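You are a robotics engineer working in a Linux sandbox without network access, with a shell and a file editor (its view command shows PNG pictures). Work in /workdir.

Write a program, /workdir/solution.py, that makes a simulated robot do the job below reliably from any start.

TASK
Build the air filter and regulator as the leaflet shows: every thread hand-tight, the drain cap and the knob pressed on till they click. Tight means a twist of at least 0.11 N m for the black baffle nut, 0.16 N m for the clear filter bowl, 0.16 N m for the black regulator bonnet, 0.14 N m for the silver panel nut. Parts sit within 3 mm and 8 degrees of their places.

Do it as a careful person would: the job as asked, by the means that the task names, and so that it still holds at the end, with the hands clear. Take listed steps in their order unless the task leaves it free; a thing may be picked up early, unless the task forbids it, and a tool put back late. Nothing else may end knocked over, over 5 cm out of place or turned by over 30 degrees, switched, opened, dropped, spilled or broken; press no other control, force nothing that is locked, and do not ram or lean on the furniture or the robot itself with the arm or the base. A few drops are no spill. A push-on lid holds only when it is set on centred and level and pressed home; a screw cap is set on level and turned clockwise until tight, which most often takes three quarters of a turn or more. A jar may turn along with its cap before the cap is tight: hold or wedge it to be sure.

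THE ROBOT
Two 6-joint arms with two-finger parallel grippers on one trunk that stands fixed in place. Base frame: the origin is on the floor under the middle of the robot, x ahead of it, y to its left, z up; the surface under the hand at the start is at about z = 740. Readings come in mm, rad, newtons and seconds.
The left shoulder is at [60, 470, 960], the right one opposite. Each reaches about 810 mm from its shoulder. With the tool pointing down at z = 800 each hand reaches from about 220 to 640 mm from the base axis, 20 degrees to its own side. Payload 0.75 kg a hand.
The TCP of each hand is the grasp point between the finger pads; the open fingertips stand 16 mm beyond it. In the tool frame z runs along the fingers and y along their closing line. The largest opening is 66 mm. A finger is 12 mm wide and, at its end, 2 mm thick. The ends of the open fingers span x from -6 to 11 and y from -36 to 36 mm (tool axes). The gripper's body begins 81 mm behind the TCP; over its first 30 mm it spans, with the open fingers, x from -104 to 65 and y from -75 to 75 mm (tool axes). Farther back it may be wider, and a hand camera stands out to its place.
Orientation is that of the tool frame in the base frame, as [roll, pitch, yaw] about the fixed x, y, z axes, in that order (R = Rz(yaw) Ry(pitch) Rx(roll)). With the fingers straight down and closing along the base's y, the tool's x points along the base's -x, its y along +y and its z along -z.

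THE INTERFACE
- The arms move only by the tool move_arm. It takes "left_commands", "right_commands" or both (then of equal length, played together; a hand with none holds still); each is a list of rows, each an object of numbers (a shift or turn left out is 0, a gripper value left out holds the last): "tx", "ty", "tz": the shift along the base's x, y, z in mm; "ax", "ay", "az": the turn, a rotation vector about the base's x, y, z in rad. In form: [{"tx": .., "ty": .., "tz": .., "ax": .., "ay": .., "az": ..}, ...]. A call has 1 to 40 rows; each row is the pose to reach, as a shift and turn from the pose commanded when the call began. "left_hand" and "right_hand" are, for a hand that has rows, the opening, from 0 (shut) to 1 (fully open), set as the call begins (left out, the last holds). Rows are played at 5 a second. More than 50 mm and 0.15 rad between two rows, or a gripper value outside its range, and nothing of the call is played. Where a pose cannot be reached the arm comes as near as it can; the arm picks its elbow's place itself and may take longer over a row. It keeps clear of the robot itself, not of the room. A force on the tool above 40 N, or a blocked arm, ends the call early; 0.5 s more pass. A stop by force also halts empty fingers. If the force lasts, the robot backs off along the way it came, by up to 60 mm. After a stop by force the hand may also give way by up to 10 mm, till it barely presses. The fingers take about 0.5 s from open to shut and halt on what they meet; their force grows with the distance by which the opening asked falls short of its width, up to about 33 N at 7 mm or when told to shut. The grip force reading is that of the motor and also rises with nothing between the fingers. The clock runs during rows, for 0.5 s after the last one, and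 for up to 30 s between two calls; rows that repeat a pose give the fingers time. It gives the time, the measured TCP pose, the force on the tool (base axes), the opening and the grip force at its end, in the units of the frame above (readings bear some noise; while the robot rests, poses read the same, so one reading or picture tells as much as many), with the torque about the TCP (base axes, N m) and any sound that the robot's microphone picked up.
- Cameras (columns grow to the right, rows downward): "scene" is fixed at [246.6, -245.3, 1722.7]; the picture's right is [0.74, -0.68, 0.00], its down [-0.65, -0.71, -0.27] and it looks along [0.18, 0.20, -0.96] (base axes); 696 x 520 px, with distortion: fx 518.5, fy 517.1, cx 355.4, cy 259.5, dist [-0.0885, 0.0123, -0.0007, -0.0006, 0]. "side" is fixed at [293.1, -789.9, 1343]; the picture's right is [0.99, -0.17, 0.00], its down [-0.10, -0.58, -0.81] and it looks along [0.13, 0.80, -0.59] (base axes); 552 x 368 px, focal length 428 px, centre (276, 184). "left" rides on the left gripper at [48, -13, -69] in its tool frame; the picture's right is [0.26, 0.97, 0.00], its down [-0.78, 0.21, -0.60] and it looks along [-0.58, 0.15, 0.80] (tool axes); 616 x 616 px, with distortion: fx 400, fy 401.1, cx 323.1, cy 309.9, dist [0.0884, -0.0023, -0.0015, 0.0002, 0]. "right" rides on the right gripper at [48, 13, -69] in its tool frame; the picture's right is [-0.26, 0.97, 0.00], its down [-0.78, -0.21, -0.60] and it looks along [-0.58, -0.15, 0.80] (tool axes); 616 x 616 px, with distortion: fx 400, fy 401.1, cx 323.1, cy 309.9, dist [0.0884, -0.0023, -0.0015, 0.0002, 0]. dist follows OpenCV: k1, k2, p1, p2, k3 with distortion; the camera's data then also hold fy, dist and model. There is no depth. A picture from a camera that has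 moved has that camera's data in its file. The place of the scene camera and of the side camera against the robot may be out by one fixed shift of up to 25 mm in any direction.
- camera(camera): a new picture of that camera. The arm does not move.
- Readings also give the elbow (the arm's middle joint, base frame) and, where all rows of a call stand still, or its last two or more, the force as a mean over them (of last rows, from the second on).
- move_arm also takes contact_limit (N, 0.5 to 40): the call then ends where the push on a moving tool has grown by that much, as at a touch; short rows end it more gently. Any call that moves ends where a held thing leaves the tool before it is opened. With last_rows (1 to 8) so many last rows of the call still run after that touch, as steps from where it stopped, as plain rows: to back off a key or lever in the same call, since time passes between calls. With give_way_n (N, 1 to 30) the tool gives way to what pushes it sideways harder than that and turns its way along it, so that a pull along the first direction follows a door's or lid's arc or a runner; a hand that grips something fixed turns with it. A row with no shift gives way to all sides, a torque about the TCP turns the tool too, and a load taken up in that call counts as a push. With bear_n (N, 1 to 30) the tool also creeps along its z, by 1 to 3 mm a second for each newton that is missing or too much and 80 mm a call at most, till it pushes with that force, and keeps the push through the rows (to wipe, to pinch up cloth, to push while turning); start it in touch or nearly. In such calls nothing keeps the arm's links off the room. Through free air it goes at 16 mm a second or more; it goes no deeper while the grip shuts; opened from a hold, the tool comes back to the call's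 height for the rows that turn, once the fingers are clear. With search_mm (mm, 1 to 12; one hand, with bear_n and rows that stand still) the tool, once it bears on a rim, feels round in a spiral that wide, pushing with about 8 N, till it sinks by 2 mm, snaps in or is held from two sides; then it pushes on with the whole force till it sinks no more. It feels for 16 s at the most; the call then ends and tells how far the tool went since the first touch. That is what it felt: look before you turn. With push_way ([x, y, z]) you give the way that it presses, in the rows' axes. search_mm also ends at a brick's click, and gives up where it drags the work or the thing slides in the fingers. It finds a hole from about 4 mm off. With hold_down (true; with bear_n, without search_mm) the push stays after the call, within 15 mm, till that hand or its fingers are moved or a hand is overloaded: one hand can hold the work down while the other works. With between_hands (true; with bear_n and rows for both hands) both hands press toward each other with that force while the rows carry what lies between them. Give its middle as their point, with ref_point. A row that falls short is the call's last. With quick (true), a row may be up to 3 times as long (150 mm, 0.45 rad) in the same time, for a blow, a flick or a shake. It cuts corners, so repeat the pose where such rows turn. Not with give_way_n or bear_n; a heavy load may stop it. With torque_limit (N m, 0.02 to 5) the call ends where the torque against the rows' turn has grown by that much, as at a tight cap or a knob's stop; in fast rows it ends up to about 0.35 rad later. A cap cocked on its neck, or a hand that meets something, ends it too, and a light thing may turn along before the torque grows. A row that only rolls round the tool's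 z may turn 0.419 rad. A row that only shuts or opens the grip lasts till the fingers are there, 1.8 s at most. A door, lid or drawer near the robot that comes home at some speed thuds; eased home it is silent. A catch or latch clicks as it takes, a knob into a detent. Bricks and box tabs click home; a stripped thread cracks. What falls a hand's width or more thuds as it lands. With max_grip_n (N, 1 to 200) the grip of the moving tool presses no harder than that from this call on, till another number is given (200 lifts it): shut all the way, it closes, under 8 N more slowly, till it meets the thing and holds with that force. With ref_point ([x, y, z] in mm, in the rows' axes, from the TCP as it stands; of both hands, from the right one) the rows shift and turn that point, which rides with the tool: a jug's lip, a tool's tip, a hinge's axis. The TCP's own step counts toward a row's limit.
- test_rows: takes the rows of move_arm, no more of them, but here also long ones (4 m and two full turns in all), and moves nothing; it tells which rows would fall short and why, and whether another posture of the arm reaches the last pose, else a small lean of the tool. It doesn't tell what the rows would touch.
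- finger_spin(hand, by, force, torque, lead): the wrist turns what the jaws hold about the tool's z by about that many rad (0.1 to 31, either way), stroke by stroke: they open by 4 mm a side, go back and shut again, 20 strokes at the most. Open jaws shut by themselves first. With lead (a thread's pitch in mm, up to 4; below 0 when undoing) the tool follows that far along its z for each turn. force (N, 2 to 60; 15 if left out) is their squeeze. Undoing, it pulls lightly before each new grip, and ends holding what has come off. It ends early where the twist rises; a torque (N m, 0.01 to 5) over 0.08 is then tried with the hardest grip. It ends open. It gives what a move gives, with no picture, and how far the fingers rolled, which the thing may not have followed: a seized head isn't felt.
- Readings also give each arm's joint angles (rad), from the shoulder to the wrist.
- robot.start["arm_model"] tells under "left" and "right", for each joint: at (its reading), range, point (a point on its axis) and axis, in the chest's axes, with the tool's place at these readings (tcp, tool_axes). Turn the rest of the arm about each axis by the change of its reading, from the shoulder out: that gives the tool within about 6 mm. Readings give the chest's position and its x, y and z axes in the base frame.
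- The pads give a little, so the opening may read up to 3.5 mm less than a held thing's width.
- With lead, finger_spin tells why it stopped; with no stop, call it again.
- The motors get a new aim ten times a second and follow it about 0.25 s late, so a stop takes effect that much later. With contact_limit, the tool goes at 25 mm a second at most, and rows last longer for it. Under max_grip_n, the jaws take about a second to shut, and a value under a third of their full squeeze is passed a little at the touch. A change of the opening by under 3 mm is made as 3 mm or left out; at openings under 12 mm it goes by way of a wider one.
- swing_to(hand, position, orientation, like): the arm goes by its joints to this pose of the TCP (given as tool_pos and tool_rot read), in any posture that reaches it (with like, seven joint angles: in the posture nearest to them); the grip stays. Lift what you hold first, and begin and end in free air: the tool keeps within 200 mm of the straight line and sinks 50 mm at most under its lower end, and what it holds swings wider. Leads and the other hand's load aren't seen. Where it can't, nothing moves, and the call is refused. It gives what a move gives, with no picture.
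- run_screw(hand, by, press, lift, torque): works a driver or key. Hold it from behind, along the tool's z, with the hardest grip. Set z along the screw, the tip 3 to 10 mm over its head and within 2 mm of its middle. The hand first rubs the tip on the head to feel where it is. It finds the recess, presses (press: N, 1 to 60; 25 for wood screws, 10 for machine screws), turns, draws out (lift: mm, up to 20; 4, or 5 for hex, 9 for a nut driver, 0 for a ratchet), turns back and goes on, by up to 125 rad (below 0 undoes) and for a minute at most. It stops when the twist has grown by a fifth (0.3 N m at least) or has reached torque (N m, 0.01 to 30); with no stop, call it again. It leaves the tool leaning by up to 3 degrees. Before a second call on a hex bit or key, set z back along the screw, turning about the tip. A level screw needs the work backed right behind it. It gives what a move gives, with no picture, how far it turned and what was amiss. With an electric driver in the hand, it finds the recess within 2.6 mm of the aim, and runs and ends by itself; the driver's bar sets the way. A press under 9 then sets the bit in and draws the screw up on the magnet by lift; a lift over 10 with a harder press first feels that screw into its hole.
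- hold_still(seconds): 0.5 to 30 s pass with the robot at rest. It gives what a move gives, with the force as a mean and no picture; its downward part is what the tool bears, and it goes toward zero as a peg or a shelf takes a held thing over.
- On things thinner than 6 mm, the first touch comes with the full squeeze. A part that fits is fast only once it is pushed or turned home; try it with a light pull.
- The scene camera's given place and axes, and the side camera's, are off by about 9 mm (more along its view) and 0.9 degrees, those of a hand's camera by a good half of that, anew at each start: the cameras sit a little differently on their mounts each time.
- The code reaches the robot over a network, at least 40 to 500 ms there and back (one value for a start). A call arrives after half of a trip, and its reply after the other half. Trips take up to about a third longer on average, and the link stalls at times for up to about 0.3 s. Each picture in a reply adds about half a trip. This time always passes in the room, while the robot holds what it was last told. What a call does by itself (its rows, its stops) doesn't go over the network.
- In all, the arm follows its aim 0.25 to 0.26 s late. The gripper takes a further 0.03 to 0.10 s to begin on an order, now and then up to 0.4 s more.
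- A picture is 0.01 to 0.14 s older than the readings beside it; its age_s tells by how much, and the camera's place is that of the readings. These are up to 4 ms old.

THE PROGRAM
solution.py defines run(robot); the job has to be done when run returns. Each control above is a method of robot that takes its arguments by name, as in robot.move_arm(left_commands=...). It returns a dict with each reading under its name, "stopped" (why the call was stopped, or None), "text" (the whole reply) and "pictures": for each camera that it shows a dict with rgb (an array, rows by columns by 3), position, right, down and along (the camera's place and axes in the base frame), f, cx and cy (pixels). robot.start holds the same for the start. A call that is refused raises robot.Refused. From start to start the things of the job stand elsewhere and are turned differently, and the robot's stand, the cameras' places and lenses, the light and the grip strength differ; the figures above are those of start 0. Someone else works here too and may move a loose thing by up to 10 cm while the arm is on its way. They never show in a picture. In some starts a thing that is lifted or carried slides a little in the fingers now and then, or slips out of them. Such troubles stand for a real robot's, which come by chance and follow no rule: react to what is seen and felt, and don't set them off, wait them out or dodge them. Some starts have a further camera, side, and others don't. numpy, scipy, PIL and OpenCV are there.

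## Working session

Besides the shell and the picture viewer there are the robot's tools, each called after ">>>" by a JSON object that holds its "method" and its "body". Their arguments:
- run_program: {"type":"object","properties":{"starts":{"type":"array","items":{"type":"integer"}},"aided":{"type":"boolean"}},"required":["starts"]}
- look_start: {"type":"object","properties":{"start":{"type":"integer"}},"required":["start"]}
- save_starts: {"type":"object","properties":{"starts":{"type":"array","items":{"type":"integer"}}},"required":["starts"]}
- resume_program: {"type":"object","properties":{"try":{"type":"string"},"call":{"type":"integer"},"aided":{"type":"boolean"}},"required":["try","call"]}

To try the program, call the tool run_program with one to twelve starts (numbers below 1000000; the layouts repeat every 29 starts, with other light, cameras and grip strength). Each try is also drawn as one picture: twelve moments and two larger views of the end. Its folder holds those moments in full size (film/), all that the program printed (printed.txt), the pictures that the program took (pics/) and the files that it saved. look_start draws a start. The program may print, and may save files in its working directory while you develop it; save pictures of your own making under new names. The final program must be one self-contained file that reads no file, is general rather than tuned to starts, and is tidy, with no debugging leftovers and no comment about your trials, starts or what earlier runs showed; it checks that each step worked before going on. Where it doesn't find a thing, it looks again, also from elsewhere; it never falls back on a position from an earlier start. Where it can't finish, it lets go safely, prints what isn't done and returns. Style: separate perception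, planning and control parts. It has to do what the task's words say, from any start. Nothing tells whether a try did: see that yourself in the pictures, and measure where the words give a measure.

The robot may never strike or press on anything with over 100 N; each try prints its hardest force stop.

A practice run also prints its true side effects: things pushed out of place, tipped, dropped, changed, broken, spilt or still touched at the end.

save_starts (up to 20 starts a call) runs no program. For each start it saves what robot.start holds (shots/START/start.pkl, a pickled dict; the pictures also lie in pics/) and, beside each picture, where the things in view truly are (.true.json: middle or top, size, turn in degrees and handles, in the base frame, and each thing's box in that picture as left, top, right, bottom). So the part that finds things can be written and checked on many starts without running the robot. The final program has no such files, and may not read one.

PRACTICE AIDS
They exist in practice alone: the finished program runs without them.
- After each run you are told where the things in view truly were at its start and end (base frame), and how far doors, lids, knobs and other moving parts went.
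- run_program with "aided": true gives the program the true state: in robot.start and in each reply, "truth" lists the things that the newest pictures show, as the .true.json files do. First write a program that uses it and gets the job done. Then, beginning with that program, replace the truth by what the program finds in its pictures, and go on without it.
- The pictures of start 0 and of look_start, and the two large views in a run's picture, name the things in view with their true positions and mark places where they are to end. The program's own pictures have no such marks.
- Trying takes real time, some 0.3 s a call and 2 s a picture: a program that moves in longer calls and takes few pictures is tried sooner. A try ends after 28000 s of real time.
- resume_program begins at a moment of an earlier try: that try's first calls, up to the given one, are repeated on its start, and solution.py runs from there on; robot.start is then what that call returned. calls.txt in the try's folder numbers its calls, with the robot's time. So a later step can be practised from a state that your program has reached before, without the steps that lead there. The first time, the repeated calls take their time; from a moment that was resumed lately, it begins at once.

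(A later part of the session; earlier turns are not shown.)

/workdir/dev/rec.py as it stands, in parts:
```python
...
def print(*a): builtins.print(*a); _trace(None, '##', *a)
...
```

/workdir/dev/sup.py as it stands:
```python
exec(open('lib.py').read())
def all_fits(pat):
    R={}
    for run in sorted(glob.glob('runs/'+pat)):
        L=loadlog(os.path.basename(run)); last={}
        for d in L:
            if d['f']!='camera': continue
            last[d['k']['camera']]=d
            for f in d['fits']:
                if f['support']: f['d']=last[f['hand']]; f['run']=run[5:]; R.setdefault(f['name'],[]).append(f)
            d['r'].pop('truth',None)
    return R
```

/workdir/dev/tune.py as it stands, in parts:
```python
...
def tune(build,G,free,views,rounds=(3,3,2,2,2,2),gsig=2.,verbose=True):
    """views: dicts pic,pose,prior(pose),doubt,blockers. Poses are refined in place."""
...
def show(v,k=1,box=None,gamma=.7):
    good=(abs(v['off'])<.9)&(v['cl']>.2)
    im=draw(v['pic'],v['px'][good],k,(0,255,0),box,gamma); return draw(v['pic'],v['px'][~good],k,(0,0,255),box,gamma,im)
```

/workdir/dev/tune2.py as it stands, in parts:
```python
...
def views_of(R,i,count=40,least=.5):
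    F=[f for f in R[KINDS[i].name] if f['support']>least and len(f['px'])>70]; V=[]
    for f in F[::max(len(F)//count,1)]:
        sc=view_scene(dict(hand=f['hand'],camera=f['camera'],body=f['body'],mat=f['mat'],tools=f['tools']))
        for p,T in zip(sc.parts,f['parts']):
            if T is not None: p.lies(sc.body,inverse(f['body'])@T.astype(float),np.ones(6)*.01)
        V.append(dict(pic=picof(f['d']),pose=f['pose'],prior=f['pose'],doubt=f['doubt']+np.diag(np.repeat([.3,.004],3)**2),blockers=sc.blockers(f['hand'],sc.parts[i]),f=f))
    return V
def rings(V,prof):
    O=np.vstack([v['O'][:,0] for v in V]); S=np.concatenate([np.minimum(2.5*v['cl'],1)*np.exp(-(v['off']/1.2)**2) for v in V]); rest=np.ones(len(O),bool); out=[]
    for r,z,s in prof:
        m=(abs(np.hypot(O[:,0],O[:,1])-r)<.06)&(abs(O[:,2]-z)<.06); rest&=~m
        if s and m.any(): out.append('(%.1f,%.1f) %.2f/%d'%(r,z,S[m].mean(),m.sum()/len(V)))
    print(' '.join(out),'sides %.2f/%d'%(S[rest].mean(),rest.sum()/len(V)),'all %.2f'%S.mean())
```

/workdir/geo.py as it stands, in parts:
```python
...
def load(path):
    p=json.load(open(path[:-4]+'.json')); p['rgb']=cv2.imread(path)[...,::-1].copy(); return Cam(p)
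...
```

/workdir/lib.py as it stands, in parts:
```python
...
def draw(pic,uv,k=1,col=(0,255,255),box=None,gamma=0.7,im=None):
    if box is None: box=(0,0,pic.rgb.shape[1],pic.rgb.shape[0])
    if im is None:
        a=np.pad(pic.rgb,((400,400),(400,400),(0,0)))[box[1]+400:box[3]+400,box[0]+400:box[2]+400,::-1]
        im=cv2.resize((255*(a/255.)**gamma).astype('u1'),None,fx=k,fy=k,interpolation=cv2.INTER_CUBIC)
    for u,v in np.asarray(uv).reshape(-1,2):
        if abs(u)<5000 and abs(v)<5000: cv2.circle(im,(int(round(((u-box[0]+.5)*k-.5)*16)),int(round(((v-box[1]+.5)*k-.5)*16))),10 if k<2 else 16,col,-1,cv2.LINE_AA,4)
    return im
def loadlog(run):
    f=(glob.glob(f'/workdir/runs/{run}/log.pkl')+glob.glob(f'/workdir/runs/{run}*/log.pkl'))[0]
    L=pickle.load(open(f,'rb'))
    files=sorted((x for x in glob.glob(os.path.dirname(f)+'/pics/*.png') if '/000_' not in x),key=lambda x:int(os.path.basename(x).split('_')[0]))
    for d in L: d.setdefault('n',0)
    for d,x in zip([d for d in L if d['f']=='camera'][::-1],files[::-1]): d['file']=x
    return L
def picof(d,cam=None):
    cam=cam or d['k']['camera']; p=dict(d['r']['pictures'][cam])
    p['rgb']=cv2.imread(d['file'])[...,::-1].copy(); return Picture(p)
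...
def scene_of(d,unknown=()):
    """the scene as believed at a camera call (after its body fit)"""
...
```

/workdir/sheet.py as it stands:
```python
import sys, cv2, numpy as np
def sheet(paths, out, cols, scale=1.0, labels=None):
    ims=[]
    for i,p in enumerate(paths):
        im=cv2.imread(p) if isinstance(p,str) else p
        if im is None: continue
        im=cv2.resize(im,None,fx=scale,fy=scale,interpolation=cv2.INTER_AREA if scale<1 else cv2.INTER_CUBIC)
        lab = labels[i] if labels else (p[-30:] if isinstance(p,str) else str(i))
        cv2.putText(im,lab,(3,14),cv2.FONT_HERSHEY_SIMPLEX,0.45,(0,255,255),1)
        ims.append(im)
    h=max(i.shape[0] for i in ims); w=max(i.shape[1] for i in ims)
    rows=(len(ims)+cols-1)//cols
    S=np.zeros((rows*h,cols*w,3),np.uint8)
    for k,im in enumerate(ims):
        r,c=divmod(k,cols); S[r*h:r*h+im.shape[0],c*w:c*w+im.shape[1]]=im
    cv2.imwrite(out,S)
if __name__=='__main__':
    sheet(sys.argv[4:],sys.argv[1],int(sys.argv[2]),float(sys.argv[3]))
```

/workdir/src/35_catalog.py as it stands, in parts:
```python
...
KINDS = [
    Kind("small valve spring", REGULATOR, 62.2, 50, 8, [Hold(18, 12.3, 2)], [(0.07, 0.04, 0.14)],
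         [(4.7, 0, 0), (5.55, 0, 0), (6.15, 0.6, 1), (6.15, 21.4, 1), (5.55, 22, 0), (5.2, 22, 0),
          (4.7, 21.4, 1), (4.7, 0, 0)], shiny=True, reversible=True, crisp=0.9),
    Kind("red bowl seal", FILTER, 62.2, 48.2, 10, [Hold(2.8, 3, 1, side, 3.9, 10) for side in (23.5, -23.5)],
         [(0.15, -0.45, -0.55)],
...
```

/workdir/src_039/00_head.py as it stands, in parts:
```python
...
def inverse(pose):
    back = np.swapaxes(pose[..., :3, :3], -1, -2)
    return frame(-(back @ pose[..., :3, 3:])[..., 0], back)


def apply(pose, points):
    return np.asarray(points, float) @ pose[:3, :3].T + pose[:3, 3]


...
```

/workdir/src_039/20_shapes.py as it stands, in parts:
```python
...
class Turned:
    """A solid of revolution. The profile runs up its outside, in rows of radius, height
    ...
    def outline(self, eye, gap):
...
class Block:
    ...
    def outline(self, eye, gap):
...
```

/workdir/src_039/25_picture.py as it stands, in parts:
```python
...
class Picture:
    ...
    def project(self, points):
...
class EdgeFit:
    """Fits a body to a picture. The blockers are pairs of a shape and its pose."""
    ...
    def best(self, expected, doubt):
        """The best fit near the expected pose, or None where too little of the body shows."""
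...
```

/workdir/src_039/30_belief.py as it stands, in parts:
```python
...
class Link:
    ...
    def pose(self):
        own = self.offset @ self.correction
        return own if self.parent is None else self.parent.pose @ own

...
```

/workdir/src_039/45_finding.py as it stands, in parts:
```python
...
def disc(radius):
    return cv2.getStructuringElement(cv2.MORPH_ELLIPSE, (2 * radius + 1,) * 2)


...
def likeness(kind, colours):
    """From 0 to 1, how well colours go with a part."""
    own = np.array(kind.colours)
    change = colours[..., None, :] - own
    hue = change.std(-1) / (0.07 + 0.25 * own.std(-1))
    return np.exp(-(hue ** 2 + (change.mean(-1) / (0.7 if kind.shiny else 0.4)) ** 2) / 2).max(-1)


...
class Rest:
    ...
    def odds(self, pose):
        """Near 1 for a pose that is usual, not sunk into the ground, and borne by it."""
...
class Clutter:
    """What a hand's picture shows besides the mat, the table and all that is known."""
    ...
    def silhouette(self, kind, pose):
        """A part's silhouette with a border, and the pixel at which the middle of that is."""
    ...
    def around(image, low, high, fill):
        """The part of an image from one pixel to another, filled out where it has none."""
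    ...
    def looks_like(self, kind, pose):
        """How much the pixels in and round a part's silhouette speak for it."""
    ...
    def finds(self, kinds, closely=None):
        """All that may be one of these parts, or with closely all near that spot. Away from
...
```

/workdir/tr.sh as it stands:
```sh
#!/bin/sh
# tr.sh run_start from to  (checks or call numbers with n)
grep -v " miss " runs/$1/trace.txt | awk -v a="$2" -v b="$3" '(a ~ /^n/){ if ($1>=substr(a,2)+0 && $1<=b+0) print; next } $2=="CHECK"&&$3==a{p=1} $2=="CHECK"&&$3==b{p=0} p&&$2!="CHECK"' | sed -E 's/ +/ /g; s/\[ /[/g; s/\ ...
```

```bash
cd /workdir && cat src/25_picture.py
```

```text
# =====================================================================================
# Perception: pictures, and fitting a shape's edges to them (poses in the camera's frame)
# =====================================================================================

class Picture:
    def __init__(self, data):
        self.rgb = np.asarray(data["rgb"])
        axes = np.array([data["right"], data["down"], data["along"]], float).T
        self.given_pose = frame(data["position"], Rotation.from_matrix(axes).as_matrix())
        self.focal = np.array([data["f"], data.get("fy", data["f"])], float)
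        self.centre = np.array([data["cx"], data["cy"]], float)
        self.distortion = np.array(data.get("dist", np.zeros(5)), float)
        self.tones = cv2.GaussianBlur((self.rgb / np.float32(255)) ** np.float32(0.7), (0, 0), 0.7)
        self.edge_maps = {}

    def project(self, points):
        depth = np.maximum(points[..., 2], 1e-3)
        x, y = points[..., 0] / depth, points[..., 1] / depth
        k1, k2, p1, p2, k3 = self.distortion
        r2 = np.minimum(x * x + y * y, 3.0)
        gain = 1 + r2 * (k1 + r2 * (k2 + r2 * k3))
        u = x * gain + 2 * p1 * x * y + p2 * (r2 + 2 * x * x)
        v = y * gain + p1 * (r2 + 2 * y * y) + 2 * p2 * x * y
        return np.stack([u, v], -1) * self.focal + self.centre

    def rays(self, pixels):
        flat = (np.asarray(pixels, float).reshape(-1, 1, 2) - self.centre) / self.focal
        flat = cv2.undistortPoints(flat, np.eye(3), self.distortion).reshape(-1, 2)
        return unit(np.c_[flat, np.ones(len(flat))])

    def contains(self, pixels, border=4):
        size = np.array(self.rgb.shape[1::-1])
        return ((pixels > border) & (pixels < size - 1 - border)).all(-1)

    @cached_property
    def colours(self):
        """Logarithms of red, green and blue."""
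        return np.log(cv2.GaussianBlur(self.rgb.astype(np.float32), (0, 0), 0.8) + 6)

    def tones_at(self, pixels):
        pixels = pixels.astype(np.float32)
        return cv2.remap(self.tones, pixels[..., 0], pixels[..., 1], cv2.INTER_LINEAR,
                         borderMode=cv2.BORDER_REPLICATE)

    def edge_map(self, blur):
        """For eight directions: how much each pixel's neighbourhood is like an edge across it."""
        if 0 not in self.edge_maps:
            gx = cv2.Sobel(self.tones, cv2.CV_32F, 1, 0, scale=1 / 8)
            gy = cv2.Sobel(self.tones, cv2.CV_32F, 0, 1, scale=1 / 8)
            xx, yy, xy = (gx * gx).sum(2), (gy * gy).sum(2), (gx * gy).sum(2)
            size = np.sqrt(xx + yy) + 1e-6
            ridge = (size / cv2.dilate(size, np.ones((3, 3), np.uint8))) ** 2
            strength = np.clip(size / 0.025 - 0.2, 0, 1) * ridge
            angles = np.arange(8) * np.pi / 4
            self.edge_maps[0] = [
                strength * (0.5 + (float(np.cos(a)) * (xx - yy) / 2 + float(np.sin(a)) * xy) / size ** 2) ** 4
                for a in angles]
        if blur not in self.edge_maps:
            window = np.ones((2 * (blur // 2) + 1,) * 2, np.uint8)
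            self.edge_maps[blur] = np.array([
                cv2.GaussianBlur(cv2.dilate(layer, window), (0, 0), 0.6 * blur)
                for layer in self.edge_maps[0]])
        return self.edge_maps[blur]

    def edge_likeness(self, pixels, normals, blur):
        layers = self.edge_map(blur)
        layer = np.rint(np.arctan2(normals[..., 1], normals[..., 0]) * 8 / np.pi).astype(int) % 8
        u = np.clip(np.rint(pixels[..., 0]).astype(int), 0, layers.shape[2] - 1)
        v = np.clip(np.rint(pixels[..., 1]).astype(int), 0, layers.shape[1] - 1)
        return layers[layer, v, u]

    def nearest_edges(self, pixels, normals, reach):
        """For each pixel, the offset along its normal to a near, clear edge, and how clear it is."""
        offsets = np.arange(-reach - 1, reach + 1.01, 0.5)
        line = pixels[:, None] + offsets[:, None] * normals[:, None]
        aside = 1.2 * normals[:, None, ::-1] * [-1, 1]
        tones = sum(self.tones_at(line + k * aside) for k in (-1, 0, 1)) / 3
        slope, offsets = np.linalg.norm(tones[:, 2:] - tones[:, :-2], axis=2), offsets[2:-2]
        before, here, after = slope[:, :-2], slope[:, 1:-1], slope[:, 2:]
        clearness = np.where((here > before) & (here >= after) & (here > 0.01), here / 0.06, 0)
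        merit = np.minimum(clearness, 0.9 + 0.1 * clearness) * np.exp(-1.4 * (offsets / reach) ** 2)
        best = np.arange(len(pixels)), merit.argmax(1)
        bend = np.minimum(before[best] - 2 * here[best] + after[best], -1e-9)
        refined = offsets[best[1]] + np.clip(0.25 * (before[best] - after[best]) / bend, -0.5, 0.5)
        return refined, np.minimum(clearness[best], 1)


@dataclass
class Sighting:
    """A fitted pose, with what the picture alone says about it."""
    pose: np.ndarray
    information: np.ndarray
    pull: np.ndarray
    samples: int
    support: float
    surprise: float

    @property
    def merit(self):
        return self.support - 0.004 * self.surprise

    def blurred(self, doubt):
        """The sighting with a doubt of its own, for what the fit may get wrong as a whole."""
        kept = np.linalg.inv(np.eye(6) + self.information @ doubt)
        return replace(self, information=kept @ self.information, pull=kept @ self.pull)


class EdgeFit:
    """Fits a body to a picture. The blockers are pairs of a shape and its pose."""

    FEWEST_SAMPLES = 14

    def __init__(self, picture, shapes, blockers=(), hides_itself=True, sample_gap=5.0):
        self.picture, self.shapes, self.hides_itself, self.sample_gap = picture, shapes, hides_itself, sample_gap
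        self.blockers = [(shape, inverse(pose)) for shape, pose in blockers]

    def blocked(self, points):
        blocked = ~self.picture.contains(self.picture.project(points)) | (points[:, 2] < 20)
        for shape, back in self.blockers:
            blocked[~blocked] = shape.hides(apply(back, points[~blocked]), back[:3, 3])
        return blocked

    def outline(self, pose):
        """The visible edges, in the body's own frame."""
        eye = inverse(pose)[:3, 3]
        gap = self.sample_gap * np.linalg.norm(eye) / self.picture.focal[0]
        outline = np.vstack([shape.outline(eye, gap) for shape in self.shapes])
        outline = outline[~self.blocked(apply(pose, outline[:, 0]))]
        for shape in self.shapes if self.hides_itself else ():
            outline = outline[~shape.hides(outline[:, 0] + 0.25 * outline[:, 2], eye)]
        return outline

    def colours(self, pose):
        """Colours of the visible surface of a turned body."""
        shape, = self.shapes
        points = apply(pose, shape.surface[~shape.hides(shape.surface, inverse(pose)[:3, 3])])
        columns, rows = np.rint(self.picture.project(points[~self.blocked(points)])).astype(int).T
        return self.picture.colours[rows, columns]

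    def linearised(self, outline, pose):
        """The samples' pixels and normals, and how a step of the pose moves the pixels."""
        points, along, _ = moved_outline(pose, outline).transpose(1, 0, 2)
        pixels = self.picture.project(points)
        by_shift = (self.picture.project(points[:, None] + 0.01 * np.eye(3)) - pixels[:, None]) / 0.01
        by_turn = np.cross((points - pose[:3, 3])[:, :, None], by_shift, axis=1)
        normals = unit(np.einsum("nkp,nk->np", by_shift, along))[:, ::-1] * [-1, 1]
        return pixels, normals, np.concatenate([by_shift, by_turn], 1)

    def guesses(self, outline, pose, root):
        """A few promising poses, from ever narrower clouds drawn within the doubt."""
        pixels, normals, motion = self.linearised(outline[::len(outline) // 160 + 1], pose)
        motion = np.einsum("nkp,kj->jnp", motion, root)
        across = (motion * normals).sum(2)
        sway = across @ across.T / len(pixels)
        reaches = np.sqrt(np.maximum(np.linalg.eigvalsh(sway), 0))
        blurs = [blur for blur in (6, 3, 1) if blur < reaches[-1] * 1.5]
        if not blurs:
            return []
        random = np.random.default_rng(0)
        count = int(np.clip(150 * np.prod(np.maximum(1.5 * reaches / blurs[0], 1)), 500, 12000))
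        cloud = 1.3 * random.normal(size=(count, 6))
        for blur in np.repeat(blurs, 2):
            shifts = (cloud @ motion.reshape(6, -1)).reshape(len(cloud), -1, 2)
            merit = (self.picture.edge_likeness(pixels + shifts, normals, blur).mean(1)
                     - 0.004 * np.square(cloud).sum(1))
            order, leaders = np.argsort(-merit)[:1000], []
            while len(order) and len(leaders) < 16:
                leaders.append(cloud[order[0]])
                apart = cloud[order] - leaders[-1]
                order = order[((apart @ sway) * apart).sum(1) > (1.5 * blur) ** 2]
            scatter = np.linalg.cholesky(np.linalg.inv(np.eye(6) * 2 + sway / (0.6 * blur) ** 2))
            cloud = np.vstack([leaders, np.repeat(leaders, 70, 0)
                               + random.normal(size=(70 * len(leaders), 6)) @ scatter.T])
        return [nudged(pose, root @ leader) for leader in leaders[:3]]

    def refine(self, pose, expected, root):
        for reach in (4, 4, 3, 3, 2, 2):
            if reach != 3:
                outline = self.outline(pose)
            if len(outline) < self.FEWEST_SAMPLES:
                return None
            pixels, normals, motion = self.linearised(outline, pose)
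            offsets, clearness = self.picture.nearest_edges(pixels, normals, reach)
            rows = np.einsum("nkp,np->nk", motion, normals)
            swell = np.sign((outline[:, 2] @ pose[:3, :3].T * rows[:, :3]).sum(1))
            rows = np.c_[rows, swell]
            weights = clearness / (1 + (4 * offsets / reach) ** 2) / (1.0 + len(rows) / 200)
            normal = rows.T @ (rows * weights[:, None]) + np.diag([0] * 6 + [1 / 0.25 ** 2])
            right = rows.T @ (weights * offsets)
            information = normal[:6, :6] - np.outer(normal[6, :6], normal[6, :6]) / normal[6, 6]
            pull = right[:6] - normal[6, :6] * right[6] / normal[6, 6]
            away = difference(pose, expected)
            whitened = np.linalg.solve(np.eye(6) + root.T @ information @ root,
                                       root.T @ (pull + information @ away))
            step = root @ whitened - away
            pose = nudged(pose, step)
        support = np.mean(np.minimum(2.5 * clearness, 1) * np.exp(-(offsets / 1.2) ** 2))
        return Sighting(pose, information, pull - information @ step, len(outline),
                        float(support), float(whitened @ whitened))

    def best(self, expected, doubt):
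        """The best fit near the expected pose, or None where too little of the body shows."""
        values, vectors = np.linalg.eigh(doubt)
        root = vectors * np.sqrt(np.maximum(values, 0))
        best, start = None, expected
        for narrowing in (1, 0.25):
            outline = self.outline(start)
            if len(outline) < self.FEWEST_SAMPLES:
                break
            fits = [self.refine(pose, expected, root) for pose in [start] + self.guesses(outline, start, narrowing * root)]
            best = max(filter(None, fits + [best]), key=lambda fit: fit.merit, default=None)
            if best is None or np.linalg.norm(difference(best.pose, start)[:3]) < 10:
                break
            start = best.pose
        return best
```

```bash
cd /workdir && W=150 sh tr.sh 039_start20 n84 130; cat > /tmp/a.py <<'E'
exec(open('lib.py').read())
L=loadlog('039_start20')
for d in L[104:130]:
    if d['f']=='move_arm':
        h='left' if 'left_commands' in d['k'] else 'right'
        print(d['n'],h[0],d['r'][h+'_tool_pos'],d['r'][h+'_ft_force'],d['r'][h+'_grip_width'],[ (t['centre'],t['tilt']) for t in d['r'].get('truth',[]) if 'seal' in t['name']])
for s in (0,3,4,6,9,13,20,22):
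    L=loadlog('039_start%d'%s); last=None; out=[]
    for d in L:
        for t in d['r'].get('truth',[]):
            if 'valve spring' in t['name'] and t['centre'][2]<817 and t['centre'][2]>813 and t['tilt']<5:
                c=np.array(t['centre'])
                if last is None or np.linalg.norm(c-last)>1.8:
                    if last is not None: out.append((d['n'],(c-last)[:2].tolist()))
                    last=c
    print(s,out)
E
python3 - < /tmp/a.py
```

```text
93 pick right h3/w3/r10 t50 s110 c0 1.7
95 held 1 [0.2 0. -0.9 -0.8 0.6 0.7]
99 held 1 [0.9 -0.2 -2.2 -0.7 0.7 0.4]
102 held 1 [0.9 -0.2 -2.1 -0.6 0.7 0.3]
104 at [0. 0.] [-0.5 -0.2 64.5 0.2 0. ] None
107 down 65.2 [-0.9 0. 64.7 0.2 0.1] [-0.4, -1.7, -5.3]
108 down 62.2 [-0.5 -1.2 61.7 -0.2 0.2] [1.3, 3.7, 5]
112 on True [-0.5 -1.1 59.4 -0.5 -1.2] TRUE [-1, -3, 59] y158 t1
112 CHECK on1
123 push [-0.1 0.4 2.5] [-0.5, -1, 5.2]
124 push [-0.3 0.1 -0.2] [7.6, 6.2, 10.3]
125 push [-0.2 0.1 -0.3] [4.5, 3.8, 11.3]
129 pressed right h5/w46/r0 t25 s50 c0 1 [0. 0.2 48.5 -0.4 -0.5] TRUE [-2, 1, 47] y155 t0
129 CHECK 2
104 r [485.3, -46.6, 837.0] [0.5, -1.1, -5.7] 1.7 [([489.0, -17.0, 821.0], 0)]
105 r [485.2, -46.5, 837.1] [-0.4, -1.7, -5.3] 1.7 [([489.0, -17.0, 821.0], 0)]
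108 r [485.4, -47.7, 834.2] [1.3, 3.7, 5.0] 1.7 [([490.0, -18.0, 818.0], 1)]
109 r [484.6, -48.5, 833.0] [-3.8, -6.2, -1.3] 12.8 [([490.0, -18.0, 816.0], 1)]
110 r [482.7, -47.2, 861.7] [1.5, 1.1, -4.5] 12.8 [([490.0, -18.0, 816.0], 1)]
113 l [293.7, 379.7, 1018.9] [7.1, -4.2, 1.0] 66.1 [([490.0, -18.0, 816.0], 1)]
114 r [481.4, -50.5, 862.5] [-6.6, -1.4, 7.1] 43.2 [([489.0, -16.0, 817.0], 1)]
115 r [493.4, -22.3, 861.8] [1.7, 2.4, 3.5] 45.8 [([488.0, -16.0, 816.0], 1)]
117 r [491.7, -19.7, 845.2] [2.9, 1.4, 3.7] 45.8 [([488.0, -16.0, 816.0], 1)]
119 r [491.2, -20.1, 840.5] [1.3, 2.5, 3.4] 45.8 [([488.0, -16.0, 816.0], 1)]
120 r [491.6, -20.0, 838.5] [-12.0, -12.0, -0.3] 45.8 [([488.0, -16.0, 816.0], 1)]
121 r [493.4, -19.7, 839.8] [13.0, 14.3, -3.0] 45.8 [([488.0, -16.0, 816.0], 1)]
122 r [491.7, -19.4, 841.1] [14.0, 12.6, -3.3] 45.8 [([488.0, -16.0, 816.0], 1)]
123 r [492.3, -19.2, 828.2] [-0.5, -1.0, 5.2] 45.8 [([490.0, -14.0, 807.0], 6)]
124 r [492.1, -19.6, 825.5] [7.6, 6.2, 10.3] 45.8 [([489.0, -14.0, 804.0], 0)]
125 r [492.2, -19.6, 825.4] [4.5, 3.8, 11.3] 45.8 [([489.0, -14.0, 804.0], 0)]
126 r [492.2, -19.7, 825.4] [8.7, 8.9, 14.4] 45.8 [([489.0, -14.0, 804.0], 0)]
127 r [491.5, -19.9, 825.8] [-10.0, -11.0, 2.8] 45.5 [([489.0, -14.0, 804.0], 0)]
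128 r [493.4, -20.7, 862.1] [0.3, -0.9, -6.0] 45.8 [([489.0, -14.0, 804.0], 0)]
0 [(806, [0.0, 2.0])]
3 []
4 [(726, [0.0, -2.0])]
6 [(1013, [2.0, 1.0]), (1018, [-2.0, 0.0]), (1019, [2.0, 0.0]), (1028, [-1.0, 2.0]), (1032, [3.0, 0.0]), (1060, [-1.0, 2.0]), (1062, [-3.0, 7.0]), (1194, [-2.0, 1.0]), (1195, [3.0, 0.0]), (1205, [-2.0, 1.0]), (1567, [-1.0, -2.0])]
9 []
13 []
20 [(114, [-5.0, 3.0])]
22 []
```

```bash
cd /workdir && for s in 0 3 4 6 9 13 20 22; do grep -B3 " tight " runs/039_start$s/trace.txt | grep " turn \| tight " | sed -E 's/ +/ /g; s/\.0([],])/\1/g; s/TRUE.*//; s/^[0-9]+ //; s/turn //; s/tight.*/@/' | tr '\n' '|' | tr '@' '\n'; done | cut -c1-170;  for k in 7 10 11 12 14 15; do echo -n "$k: "; for s in 0 3 4 6 9 13 20 22; do grep -B1 "CHECK on$k$" runs/039_start$s/trace.txt | grep " on True" | sed -E 's/\[ */[/; s/ +/ /g' | awk '{printf "%s ", $6}'; done; echo; done; grep -h " pressed " runs/039_start*/trace.txt | grep "h31\|h15" | sed -E 's/\[ */[/; s/ +/ /g' | awk '{printf "%s:%s ", $4,$11}'
```

```text
37.3 0.5 [7, 0, 1, 1, 9, 12] 21.6|37.3 0.2 [16, 41] 21.4|37.3 0.1 [25] 21.9|
|23.4 0.9 [7, 10, 4, 5, 6, 7] 52.0|23.4 0.4 [6, 8, 2, 18, 55] 51.3|23.4 0.4 [43] 51.9|
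|16 2.4 [7, 1, 5, 4, 0] 49.1|23.9 1.2 [4, 5, 9, 34] 48.6|23.9 0.7 [39] 48.6|
|16 2.3 [5, 0, 4, -1, 3, 3] 44.2|22.6 1.2 [5, 1, 0, -3, 23] 44.0|22.6 0.8 [34] 44.0|
|37.3 -0.1 [7, 0, 1, -2, -2, 1] 21.2|37.3 -0.5 [-4, 2, 20] 22.0|42.3 -0.7 [43] 21.5|
|16 2.0 [-2, -1, -2, 8, 1, -2] 52.2|23.4 0.7 [0, 16, 43] 51.9|23.4 0.4 [37] 51.9|
|16 2.4 [0, 4, 7, 2, 5, 3] 48.7|16 2.4 [2, 3, 4, 21, 31] 49.6|23.9 1.2 [47] 48.7|
|16 2.5 [1, 8, 4] 44.4|16 1.8 [7, 7, 6, 3, 18, 37] 45.2|22.6 1.0 [21, 29] 44.7|
|37.3 0.3 [0, 1, 2, 3, 2, 8] 21.4|37.3 -0.1 [3, 4, 15, 29] 21.1|37.3 -0.3 [45] 21.4|
|23.4 1.2 [6, 1, 2, 8, 4, 8] 51.0|23.4 0.5 [0, 2, 2, 20, 31] 52.0|23.4 0.1 [61] 51.0|
|16 1.7 [9, 5, 0, 5, 4, 7] 49.0|23.9 1.2 [5, 3, -3, 19, 35] 49.3|23.9 0.6 [54] 48.6|
|16 2.3 [3, 3, 3, 2, -1, 6] 45.6|22.6 1.2 [-1, -1, 1, 24] 45.2|22.6 0.8 [41] 43.9|
|37.3 0.6 [4, 2, 2, 0, -4, 3] 21.2|37.3 0.2 [0, 3, 22] 22.1|37.3 0.1 [46] 21.2|
|23.4 0.8 [3, 6, 2, 7, 5] 51.4|23.4 0.6 [10, 8, 5, 30] 51.7|23.4 0.6 [34] 51.4|
|23.9 0.9 [12] 48.7|23.9 0.8 [27] 48.7|23.9 0.7 [69] 48.7|
|22.6 0.6 [21] 44.1|22.6 0.5 [30] 44.1|22.6 0.5 [48] 42.8|
|37.3 0.2 [2, 0, 5, 5, 0, 4] 22.0|37.3 -0.2 [3, 7, 32] 21.6|37.3 -0.2 [44] 21.2|
|37.3 0.3 [-1, 0, 6, 1, 5, 8] 21.4|37.3 0.0 [3, 1, 15, 30] 21.3|37.3 -0.2 [46] 21.4|
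|23.4 1.1 [11, 4, -1, 8, 4, 1] 51.8|23.4 1.0 [3, 11, 2, 16, 33] 51.3|23.4 0.4 [61] 51.6|
|16 2.0 [0, 5, 4, 4, -1, 0] 49.4|23.9 1.2 [0, 2, 3, 21, 68] 49.2|23.9 0.7 [51] 48.8|
|16 2.2 [8, 6, 2, -2, 4, 9] 44.2|22.6 1.3 [8, 7, 2, 2, 16, 58] 44.2|22.6 0.7 [36] 44.2|
|37.3 0.4 [0, 2, 1, 3, 3] 22.0|37.3 0.1 [0, -3, 3, 24] 22.0|37.3 -0.1 [29] 22.0|
|16 1.6 [6, 6, 3, 1, 7, 9] 51.9|23.4 1.0 [8, 4, 5, 18, 80] 51.3|23.4 0.4 [58] 51.9|
|16 2.3 [6, -1, 5, 10, 0] 49.3|23.9 1.4 [8, 3, 3, 23, 79] 49.0|23.9 0.7 [53] 49.6|
|16 2.4 [4, 4, 0, 8, 6, 2] 44.9|22.6 1.3 [1, 5, 3, 20, 32] 44.1|22.6 0.9 [59] 44.7|
|37.3 0.9 [8, 5, 1, -1, 4, 0] 21.3|37.3 0.5 [8, 4, 3, 8, 20] 21.9|37.3 0.2 [47] 21.5|
|23.4 1.2 [6, 4, 5, 3, 5, 7] 51.3|23.4 0.6 [0, 2, 1, 14, 34] 52.1|23.4 0.0 [31] 51.9|
|16 1.6 [5, 6, 0, 19, 20] 49.2|23.9 1.2 [42] 48.6|23.9 1.0 [48] 48.8|
|16 2.7 [6, 4, 2] 44.3|16 1.7 [5, 4, 2, 3, -1, 24] 44.3|22.6 1.0 [40] 44.8|
|
7: 112.3 112.3 112.4 112.3 112.2 112.3 112.1 112.3 
10: 50.5 52. 50.8 51.5 51.1 50.3 51.5 
11: 57.8 58.8 58.1 58. 58.2 58. 58.1 
12: 102.4 102.6 102.8 102.7 102.4 102.9 
14: 111.7 111.8 111.9 112. 111.9 111.9 111.9 
15: 140.7 140.5 140.5 141. 140.8 140.8 140.9 
h31/w0/r3:110.1 h15/w0/r3:139.1 h31/w0/r3:110.6 h15/w0/r3:139.3 h31/w0/r3:110.2 h15/w0/r3:139.2 h31/w0/r3:110.5 h15/w0/r3:139.4 h31/w0/r3:110.4 h15/w0/r3:138.7 h31/w0/r3:110.3 h15/w0/r3:139.2 h31/w0/r3:110.6 h15/w0/r3:139.2 
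```

```bash
cd /workdir && cat dev/tune2.py; cat > /tmp/a.py <<'E'
exec(open('lib.py').read())
def detail(run,n,i):
    L=loadlog(run); d=[d for d in L if d['n']==n][0]; sc=scene_of(d,[i]); h=d['k']['camera']
    c=Clutter(sc,h,picof(d)); K=KINDS[i]
    t=[t for e in L[:n+1] for t in e['r'].get('truth',[]) if t['name']==K.name][-1]
    spot=apply(inverse(sc.mat.pose),t['centre'])*[1,1,0]; print(run,n,t['yaw'],t['tilt'])
    ims=[]
    for f in sorted(c.finds([K],closely=spot),key=lambda f:-f.merit)[:4]:
        axes=np.kron(np.eye(2), c.mat[:3, :3]); E=EdgeFit(c.picture,[K.shape],c.blockers); s=E.best(c.mat@f.pose,axes@np.diag(np.square(f.rest.spread))@axes.T)
        inside,pixel=c.silhouette(K,f.pose); odd,col=(c.around(im,pixel-len(inside)//2,pixel+len(inside)//2,0) for im in (c.odd,c.colour)); w=cv2.erode(inside,disc(1))*odd**2
        print('  merit %.2f looks %.2f edge %.2f odds %.2f'%(f.merit,c.looks_like(K,f.pose),s.merit,f.rest.odds(f.pose)),f.pose[:3,2],np.average(col,(0,1),w),'like %.2f'%likeness(K,np.average(col,(0,1),w)),f.rest.askew)
        box=(*(pixel-45),*(pixel+45)); P=c.mat@f.pose
        if not ims: ims+=[draw(c.picture,[],3,box=box),cv2.resize(np.dstack([(c.around(c.odd,pixel-45,pixel+44,0)*255).astype('u1')]*3),None,fx=3,fy=3)]
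        ims.append(draw(c.picture,c.picture.project(apply(P,E.outline(P)[:,0])),3,(0,0,255),box))
    return ims[:5]
ims=detail('039_start9',718,9)+detail('039_start2',158,0)+detail('039_start20',154,2)
sheet(ims,'v/a.png',5,1)
E
cp /tmp/a.py dev/detail.py; python3 - < /tmp/a.py
```

```text
exec(open('dev/sup.py').read()); exec(open('dev/tune.py').read().replace('from lib import *',''))
def views_of(R,i,count=40,least=.5):
    F=[f for f in R[KINDS[i].name] if f['support']>least and len(f['px'])>70]; V=[]
    for f in F[::max(len(F)//count,1)]:
        sc=view_scene(dict(hand=f['hand'],camera=f['camera'],body=f['body'],mat=f['mat'],tools=f['tools']))
        for p,T in zip(sc.parts,f['parts']):
            if T is not None: p.lies(sc.body,inverse(f['body'])@T.astype(float),np.ones(6)*.01)
        V.append(dict(pic=picof(f['d']),pose=f['pose'],prior=f['pose'],doubt=f['doubt']+np.diag(np.repeat([.3,.004],3)**2),blockers=sc.blockers(f['hand'],sc.parts[i]),f=f))
    return V
def rings(V,prof):
    O=np.vstack([v['O'][:,0] for v in V]); S=np.concatenate([np.minimum(2.5*v['cl'],1)*np.exp(-(v['off']/1.2)**2) for v in V]); rest=np.ones(len(O),bool); out=[]
    for r,z,s in prof:
        m=(abs(np.hypot(O[:,0],O[:,1])-r)<.06)&(abs(O[:,2]-z)<.06); rest&=~m
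        if s and m.any(): out.append('(%.1f,%.1f) %.2f/%d'%(r,z,S[m].mean(),m.sum()/len(V)))
    print(' '.join(out),'sides %.2f/%d'%(S[rest].mean(),rest.sum()/len(V)),'all %.2f'%S.mean())
039_start9 718 3.0 90
  merit 0.10 looks 0.46 edge 0.55 odds 0.64 [-0.11  0.99  0.12] [0.3  0.24 0.34] like 0.99 True
  merit 0.10 looks 0.48 edge 0.56 odds 0.65 [-0.06  1.   -0.07] [0.28 0.22 0.33] like 0.99 True
  merit 0.04 looks 0.34 edge 0.47 odds 0.61 [ 0.1   0.26 -0.96] [0.28 0.22 0.32] like 1.00 True
  merit 0.01 looks 0.31 edge 0.44 odds 0.65 [-0.09  0.24 -0.97] [0.28 0.22 0.32] like 1.00 True
039_start2 158 89.0 90
  merit 0.22 looks 0.55 edge 0.75 odds 0.65 [-0.31 -0.32  0.89] [0.13 0.03 0.09] like 0.86 True
  merit 0.19 looks 0.34 edge 0.79 odds 0.80 [ 1.   -0.01 -0.01] [0.1  0.   0.06] like 0.85 False
  merit 0.18 looks 0.47 edge 0.67 odds 0.81 [-0.66 -0.1   0.74] [0.13 0.03 0.1 ] like 0.86 False
  merit 0.18 looks 0.41 edge 0.59 odds 1.00 [-0. -0.  1.] [0.13 0.02 0.08] like 0.85 False
039_start20 154 45.0 90
  merit 0.38 looks 0.83 edge 0.67 odds 0.80 [ 0.7  -0.71 -0.01] [ 0.26  0.12 -0.07] like 0.97 False
  merit 0.30 looks 0.83 edge 0.65 odds 0.65 [ 0.71 -0.7  -0.04] [ 0.26  0.11 -0.08] like 0.97 True
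  merit 0.21 looks 0.77 edge 0.67 odds 0.60 [ 0.72 -0.69  0.02] [ 0.28  0.13 -0.06] like 0.97 True
  merit 0.17 looks 0.76 edge 0.56 odds 0.65 [ 0.17 -0.66  0.73] [ 0.23  0.09 -0.11] like 0.98 True
```

View /workdir/v/a.png

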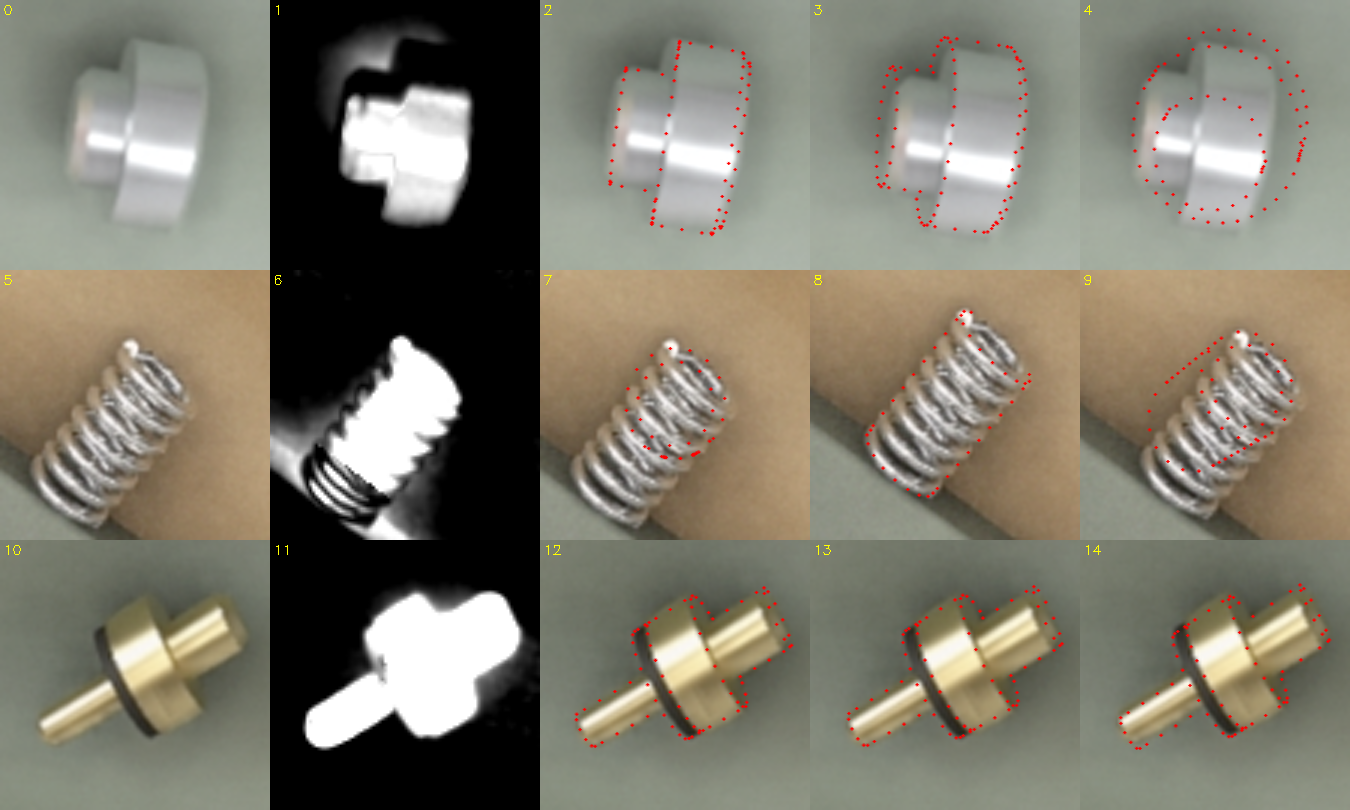

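```bash
cd /workdir && cat dev/tune.py | head -50; cat > /tmp/a.py <<'E'
exec(open('dev/tune2.py').read())
R=all_fits('039*')
for name,F in R.items():
    s=np.array([f['support'] for f in F if len(f['px'])>(80 if name=='body' else 0)]); print('%-24s'%name,len(s),np.percentile(s,[1,5,25,50,75]).round(2))
pickle.dump({k:[{**f,'d':{**f['d'],'fits':None}} for f in v] for k,v in R.items() if k not in('body','mat')},open('/tmp/R.pkl','wb'))
E
python3 - < /tmp/a.py
```

```text
from lib import *
def tune(build,G,free,views,rounds=(3,3,2,2,2,2),gsig=2.,verbose=True):
    """views: dicts pic,pose,prior(pose),doubt,blockers. Poses are refined in place."""
    G0=dict(G); ns=lambda G:type('g',(),G)
    for reach in rounds:
        S=build(ns(G)); Sd=[build(ns({**G,k:G[k]+1e-5})) for k in free]
        H=np.eye(len(free))/gsig**2; b=np.array([(G0[k]-G[k])/gsig**2 for k in free]); back=[]; sup=[]; sw=[]
        for v in views:
            f=EdgeFit(v['pic'],S,v['blockers']); pose=v['pose']; eye=inverse(pose)[:3,3]; gap=4*np.linalg.norm(eye)/v['pic'].focal[0]
            full=lambda S:np.vstack([s.outline(eye,gap) for s in S]); O=full(S)
            ok=~f.blocked(apply(pose,O[:,0]))
            for s in S: ok&=~s.hides(O[:,0]+.25*O[:,2],eye)
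            px,n,mo=f.linearised(O[ok],pose); off,cl=v['pic'].nearest_edges(px,n,reach)
            Jx=np.einsum('nkp,np->nk',mo,n); Jg=[]
            for s in Sd:
                O2=full(s); Jg.append((((O2[ok,0]-O[ok,0])@pose[:3,:3].T)*Jx[:,:3]).sum(1)/1e-5 if len(O2)==len(O) else np.zeros(len(px)))
            Jg=np.array(Jg).reshape(len(free),len(px)).T; w=cl/(1+(4*off/reach)**2)/.5
            Pi=np.linalg.inv(v['doubt']+1e-10*np.eye(6)); Hx=np.linalg.inv(Jx.T@(Jx*w[:,None])+Pi); bx=Jx.T@(w*off)-Pi@difference(pose,v['prior']); C=Jx.T@(Jg*w[:,None])
            H+=Jg.T@(Jg*w[:,None])-C.T@Hx@C; b=b+Jg.T@(w*off)-C.T@Hx@bx; back.append((Hx,bx,C))
            sup.append(np.mean(np.minimum(2.5*cl,1)*np.exp(-(off/1.2)**2))); v.update(px=px,off=off,cl=cl,O=O[ok],n=n)
        dg=np.linalg.solve(H,b) if free else np.zeros(0)
        for k,d in zip(free,dg): G[k]+=d
        for v,(Hx,bx,C) in zip(views,back): v['pose']=nudged(v['pose'],Hx@(bx-C@dg))
    if verbose: print({k:round(float(G[k]),2) for k in free}); print('support',np.array(sup))
    return np.array(sup)
def show(v,k=1,box=None,gamma=.7):
    good=(abs(v['off'])<.9)&(v['cl']>.2)
    im=draw(v['pic'],v['px'][good],k,(0,255,0),box,gamma); return draw(v['pic'],v['px'][~good],k,(0,0,255),box,gamma,im)
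body                     1345 [0.61 0.74 0.82 0.85 0.89]
mat                      1132 [0.69 0.8  0.91 0.95 0.98]
small valve spring       191 [0.43 0.57 0.74 0.79 0.84]
red bowl seal            146 [0.4  0.53 0.63 0.69 0.75]
brass poppet             160 [0.36 0.55 0.68 0.72 0.76]
white swirl vane         114 [0.65 0.67 0.71 0.76 0.82]
white valve seat         116 [0.66 0.73 0.8  0.82 0.85]
bronze filter element    114 [0.74 0.77 0.82 0.85 0.88]
black diaphragm          155 [0.55 0.59 0.66 0.73 0.78]
black baffle nut         228 [0.6  0.62 0.65 0.69 0.73]
green main spring        158 [0.69 0.78 0.84 0.91 0.97]
steel spring button      152 [0.58 0.65 0.77 0.82 0.86]
black regulator bonnet   255 [0.46 0.49 0.55 0.58 0.61]
clear filter bowl        211 [0.39 0.61 0.67 0.72 0.76]
silver panel nut         186 [0.47 0.65 0.74 0.8  0.84]
black bowl guard         124 [0.69 0.73 0.79 0.83 0.87]
blue adjusting knob      125 [0.76 0.78 0.81 0.83 0.86]
orange drain cap         129 [0.75 0.77 0.81 0.84 0.87]
```

```bash
cd /workdir && cat > /tmp/a.py <<'E'
exec(open('dev/tune2.py').read())
R=pickle.load(open('/tmp/R.pkl','rb'))
import io,contextlib
def go(i,prof,G):
    V=views_of(R,i,50,.45); 
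    tune(lambda g:[Turned(KINDS[i].profile)],{},[],V,rounds=(2,2),verbose=False); rings(V,KINDS[i].profile)
    tune(lambda g:[Turned(prof(g))],G,list(G),V,verbose=False); print({k:round(float(v),2) for k,v in G.items()}); rings(V,prof(type('g',(),G)))
    return V
V2=go(2,lambda g:[(0,0,0),(g.a-g.c,0,1),(g.a,g.c,0),(g.a,g.z1,0),(g.b,g.z1,1),(g.b,g.z2,1),(g.b2,g.z3,1),(g.s,g.z3,1),(g.s,g.h-.6,1),(g.s-.6,g.h,0),(0,g.h,0)],dict(a=3.9,c=.4,z1=8.5,b=7.5,b2=7.5,z2=15,z3=17.2,s=2.4,h=30))
V6=go(6,lambda g:[(0,0,0),(g.R,0,1),(g.R,g.z1,1),(g.r,g.z1,0),(g.r,g.z2,1),(g.b,g.z2,1),(g.b,g.z3,1),(g.t,g.h,1),(0,g.h,0)],dict(R=19.35,z1=1.5,r=15,z2=3,b=6.9,z3=12.6,t=5.45,h=14))
V7=go(7,lambda g:[(3.3,0,0),(g.R,0,1),(g.R,g.z1,1),(g.r,g.z1,0),(g.r,g.h,1),(g.i,g.h,1),(3.3,0,0)],dict(R=17.05,z1=2.5,r=11.05,h=14.5,i=3.3))
for i in (1,3,11,12,9):
    V=views_of(R,i,40,.4); tune(lambda g:[Turned(KINDS[i].profile)],{},[],V,rounds=(3,2,2),verbose=False); print(KINDS[i].name); rings(V,KINDS[i].profile)
def crop(v,h):
    c=v['px'].mean(0).astype(int); return show(v,2,(*(c-h),*(c+h)))
sheet([crop(v,75) for V in (V2,V6,V7) for v in V[2::len(V)//5][:5]],'v/a.png',5,1)
E
python3 - < /tmp/a.py
```

```text
(3.9,0.0) 0.36/6 (7.5,8.5) 0.73/18 (7.5,15.0) 0.87/19 (7.5,17.2) 0.75/32 (2.4,17.2) 0.59/6 (2.4,29.4) 0.81/11 sides 0.69/30 all 0.73
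{'a': 3.7, 'c': 0.89, 'z1': 8.79, 'b': 7.7, 'b2': 7.5, 'z2': 15.07, 'z3': 17.13, 's': 2.43, 'h': 29.78}
(7.7,8.8) 0.79/19 (7.7,15.1) 0.89/20 (7.5,17.1) 0.79/32 (2.4,17.1) 0.61/7 (2.4,29.2) 0.82/11 sides 0.69/31 all 0.77
(19.4,0.0) 0.65/22 (19.4,1.5) 0.67/39 (15.0,1.5) 0.33/23 (15.0,3.0) 0.76/35 (6.9,3.0) 0.68/14 (6.9,12.6) 0.64/18 (5.5,14.0) 0.58/18 sides 0.75/15 all 0.64
{'R': 19.35, 'z1': 1.22, 'r': 15.04, 'z2': 2.73, 'b': 6.95, 'z3': 12.15, 't': 5.43, 'h': 14.15}
(19.3,0.0) 0.78/23 (19.3,1.2) 0.69/39 (15.0,2.7) 0.80/35 (6.9,2.7) 0.74/14 (6.9,12.1) 0.79/17 (5.4,14.1) 0.76/18 sides 0.76/13 all 0.76
(17.1,0.0) 0.85/22 (17.1,2.5) 0.57/33 (11.1,2.5) 0.46/23 (11.1,14.5) 0.77/42 (3.3,14.5) 0.88/16 sides 0.73/21 all 0.70
{'R': 17.12, 'z1': 1.98, 'r': 11.13, 'h': 14.32, 'i': 3.26}
(17.1,0.0) 0.88/22 (17.1,2.0) 0.73/33 (11.1,14.3) 0.79/42 (3.3,14.3) 0.89/16 sides 0.76/21 all 0.80
red bowl seal
(22.1,1.1) 0.56/16 (23.6,0.0) 0.71/20 (25.1,1.1) 0.67/21 (25.1,4.0) 0.79/31 (23.6,5.1) 0.66/41 (22.1,4.0) 0.81/29 sides 0.94/4 all 0.72
white swirl vane
(16.6,0.0) 0.80/17 (16.6,11.8) 0.78/44 (15.1,11.8) 0.83/46 (8.9,11.8) 0.69/44 (3.6,11.8) 0.78/18 sides 0.71/15 all 0.77
clear filter bowl
(25.1,0.0) 0.81/13 (25.1,7.4) 0.73/16 (4.5,85.7) 0.76/8 (4.5,95.0) 0.76/10 (3.5,96.0) 0.76/11 (1.5,96.0) 0.73/7 sides 0.66/80 all 0.71
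silver panel nut
(16.3,0.0) 0.75/6 (23.2,0.0) 0.78/21 (23.2,8.8) 0.77/31 (22.4,9.6) 0.88/37 (17.1,9.6) 0.84/33 (16.3,8.8) 0.70/25 sides 0.57/12 all 0.78
steel spring button
(7.0,0.0) 0.40/8 (11.1,6.2) 0.87/23 (11.1,14.3) 0.85/36 (10.1,15.3) 0.82/43 (3.0,15.3) 0.77/14 sides 0.79/8 all 0.80
```

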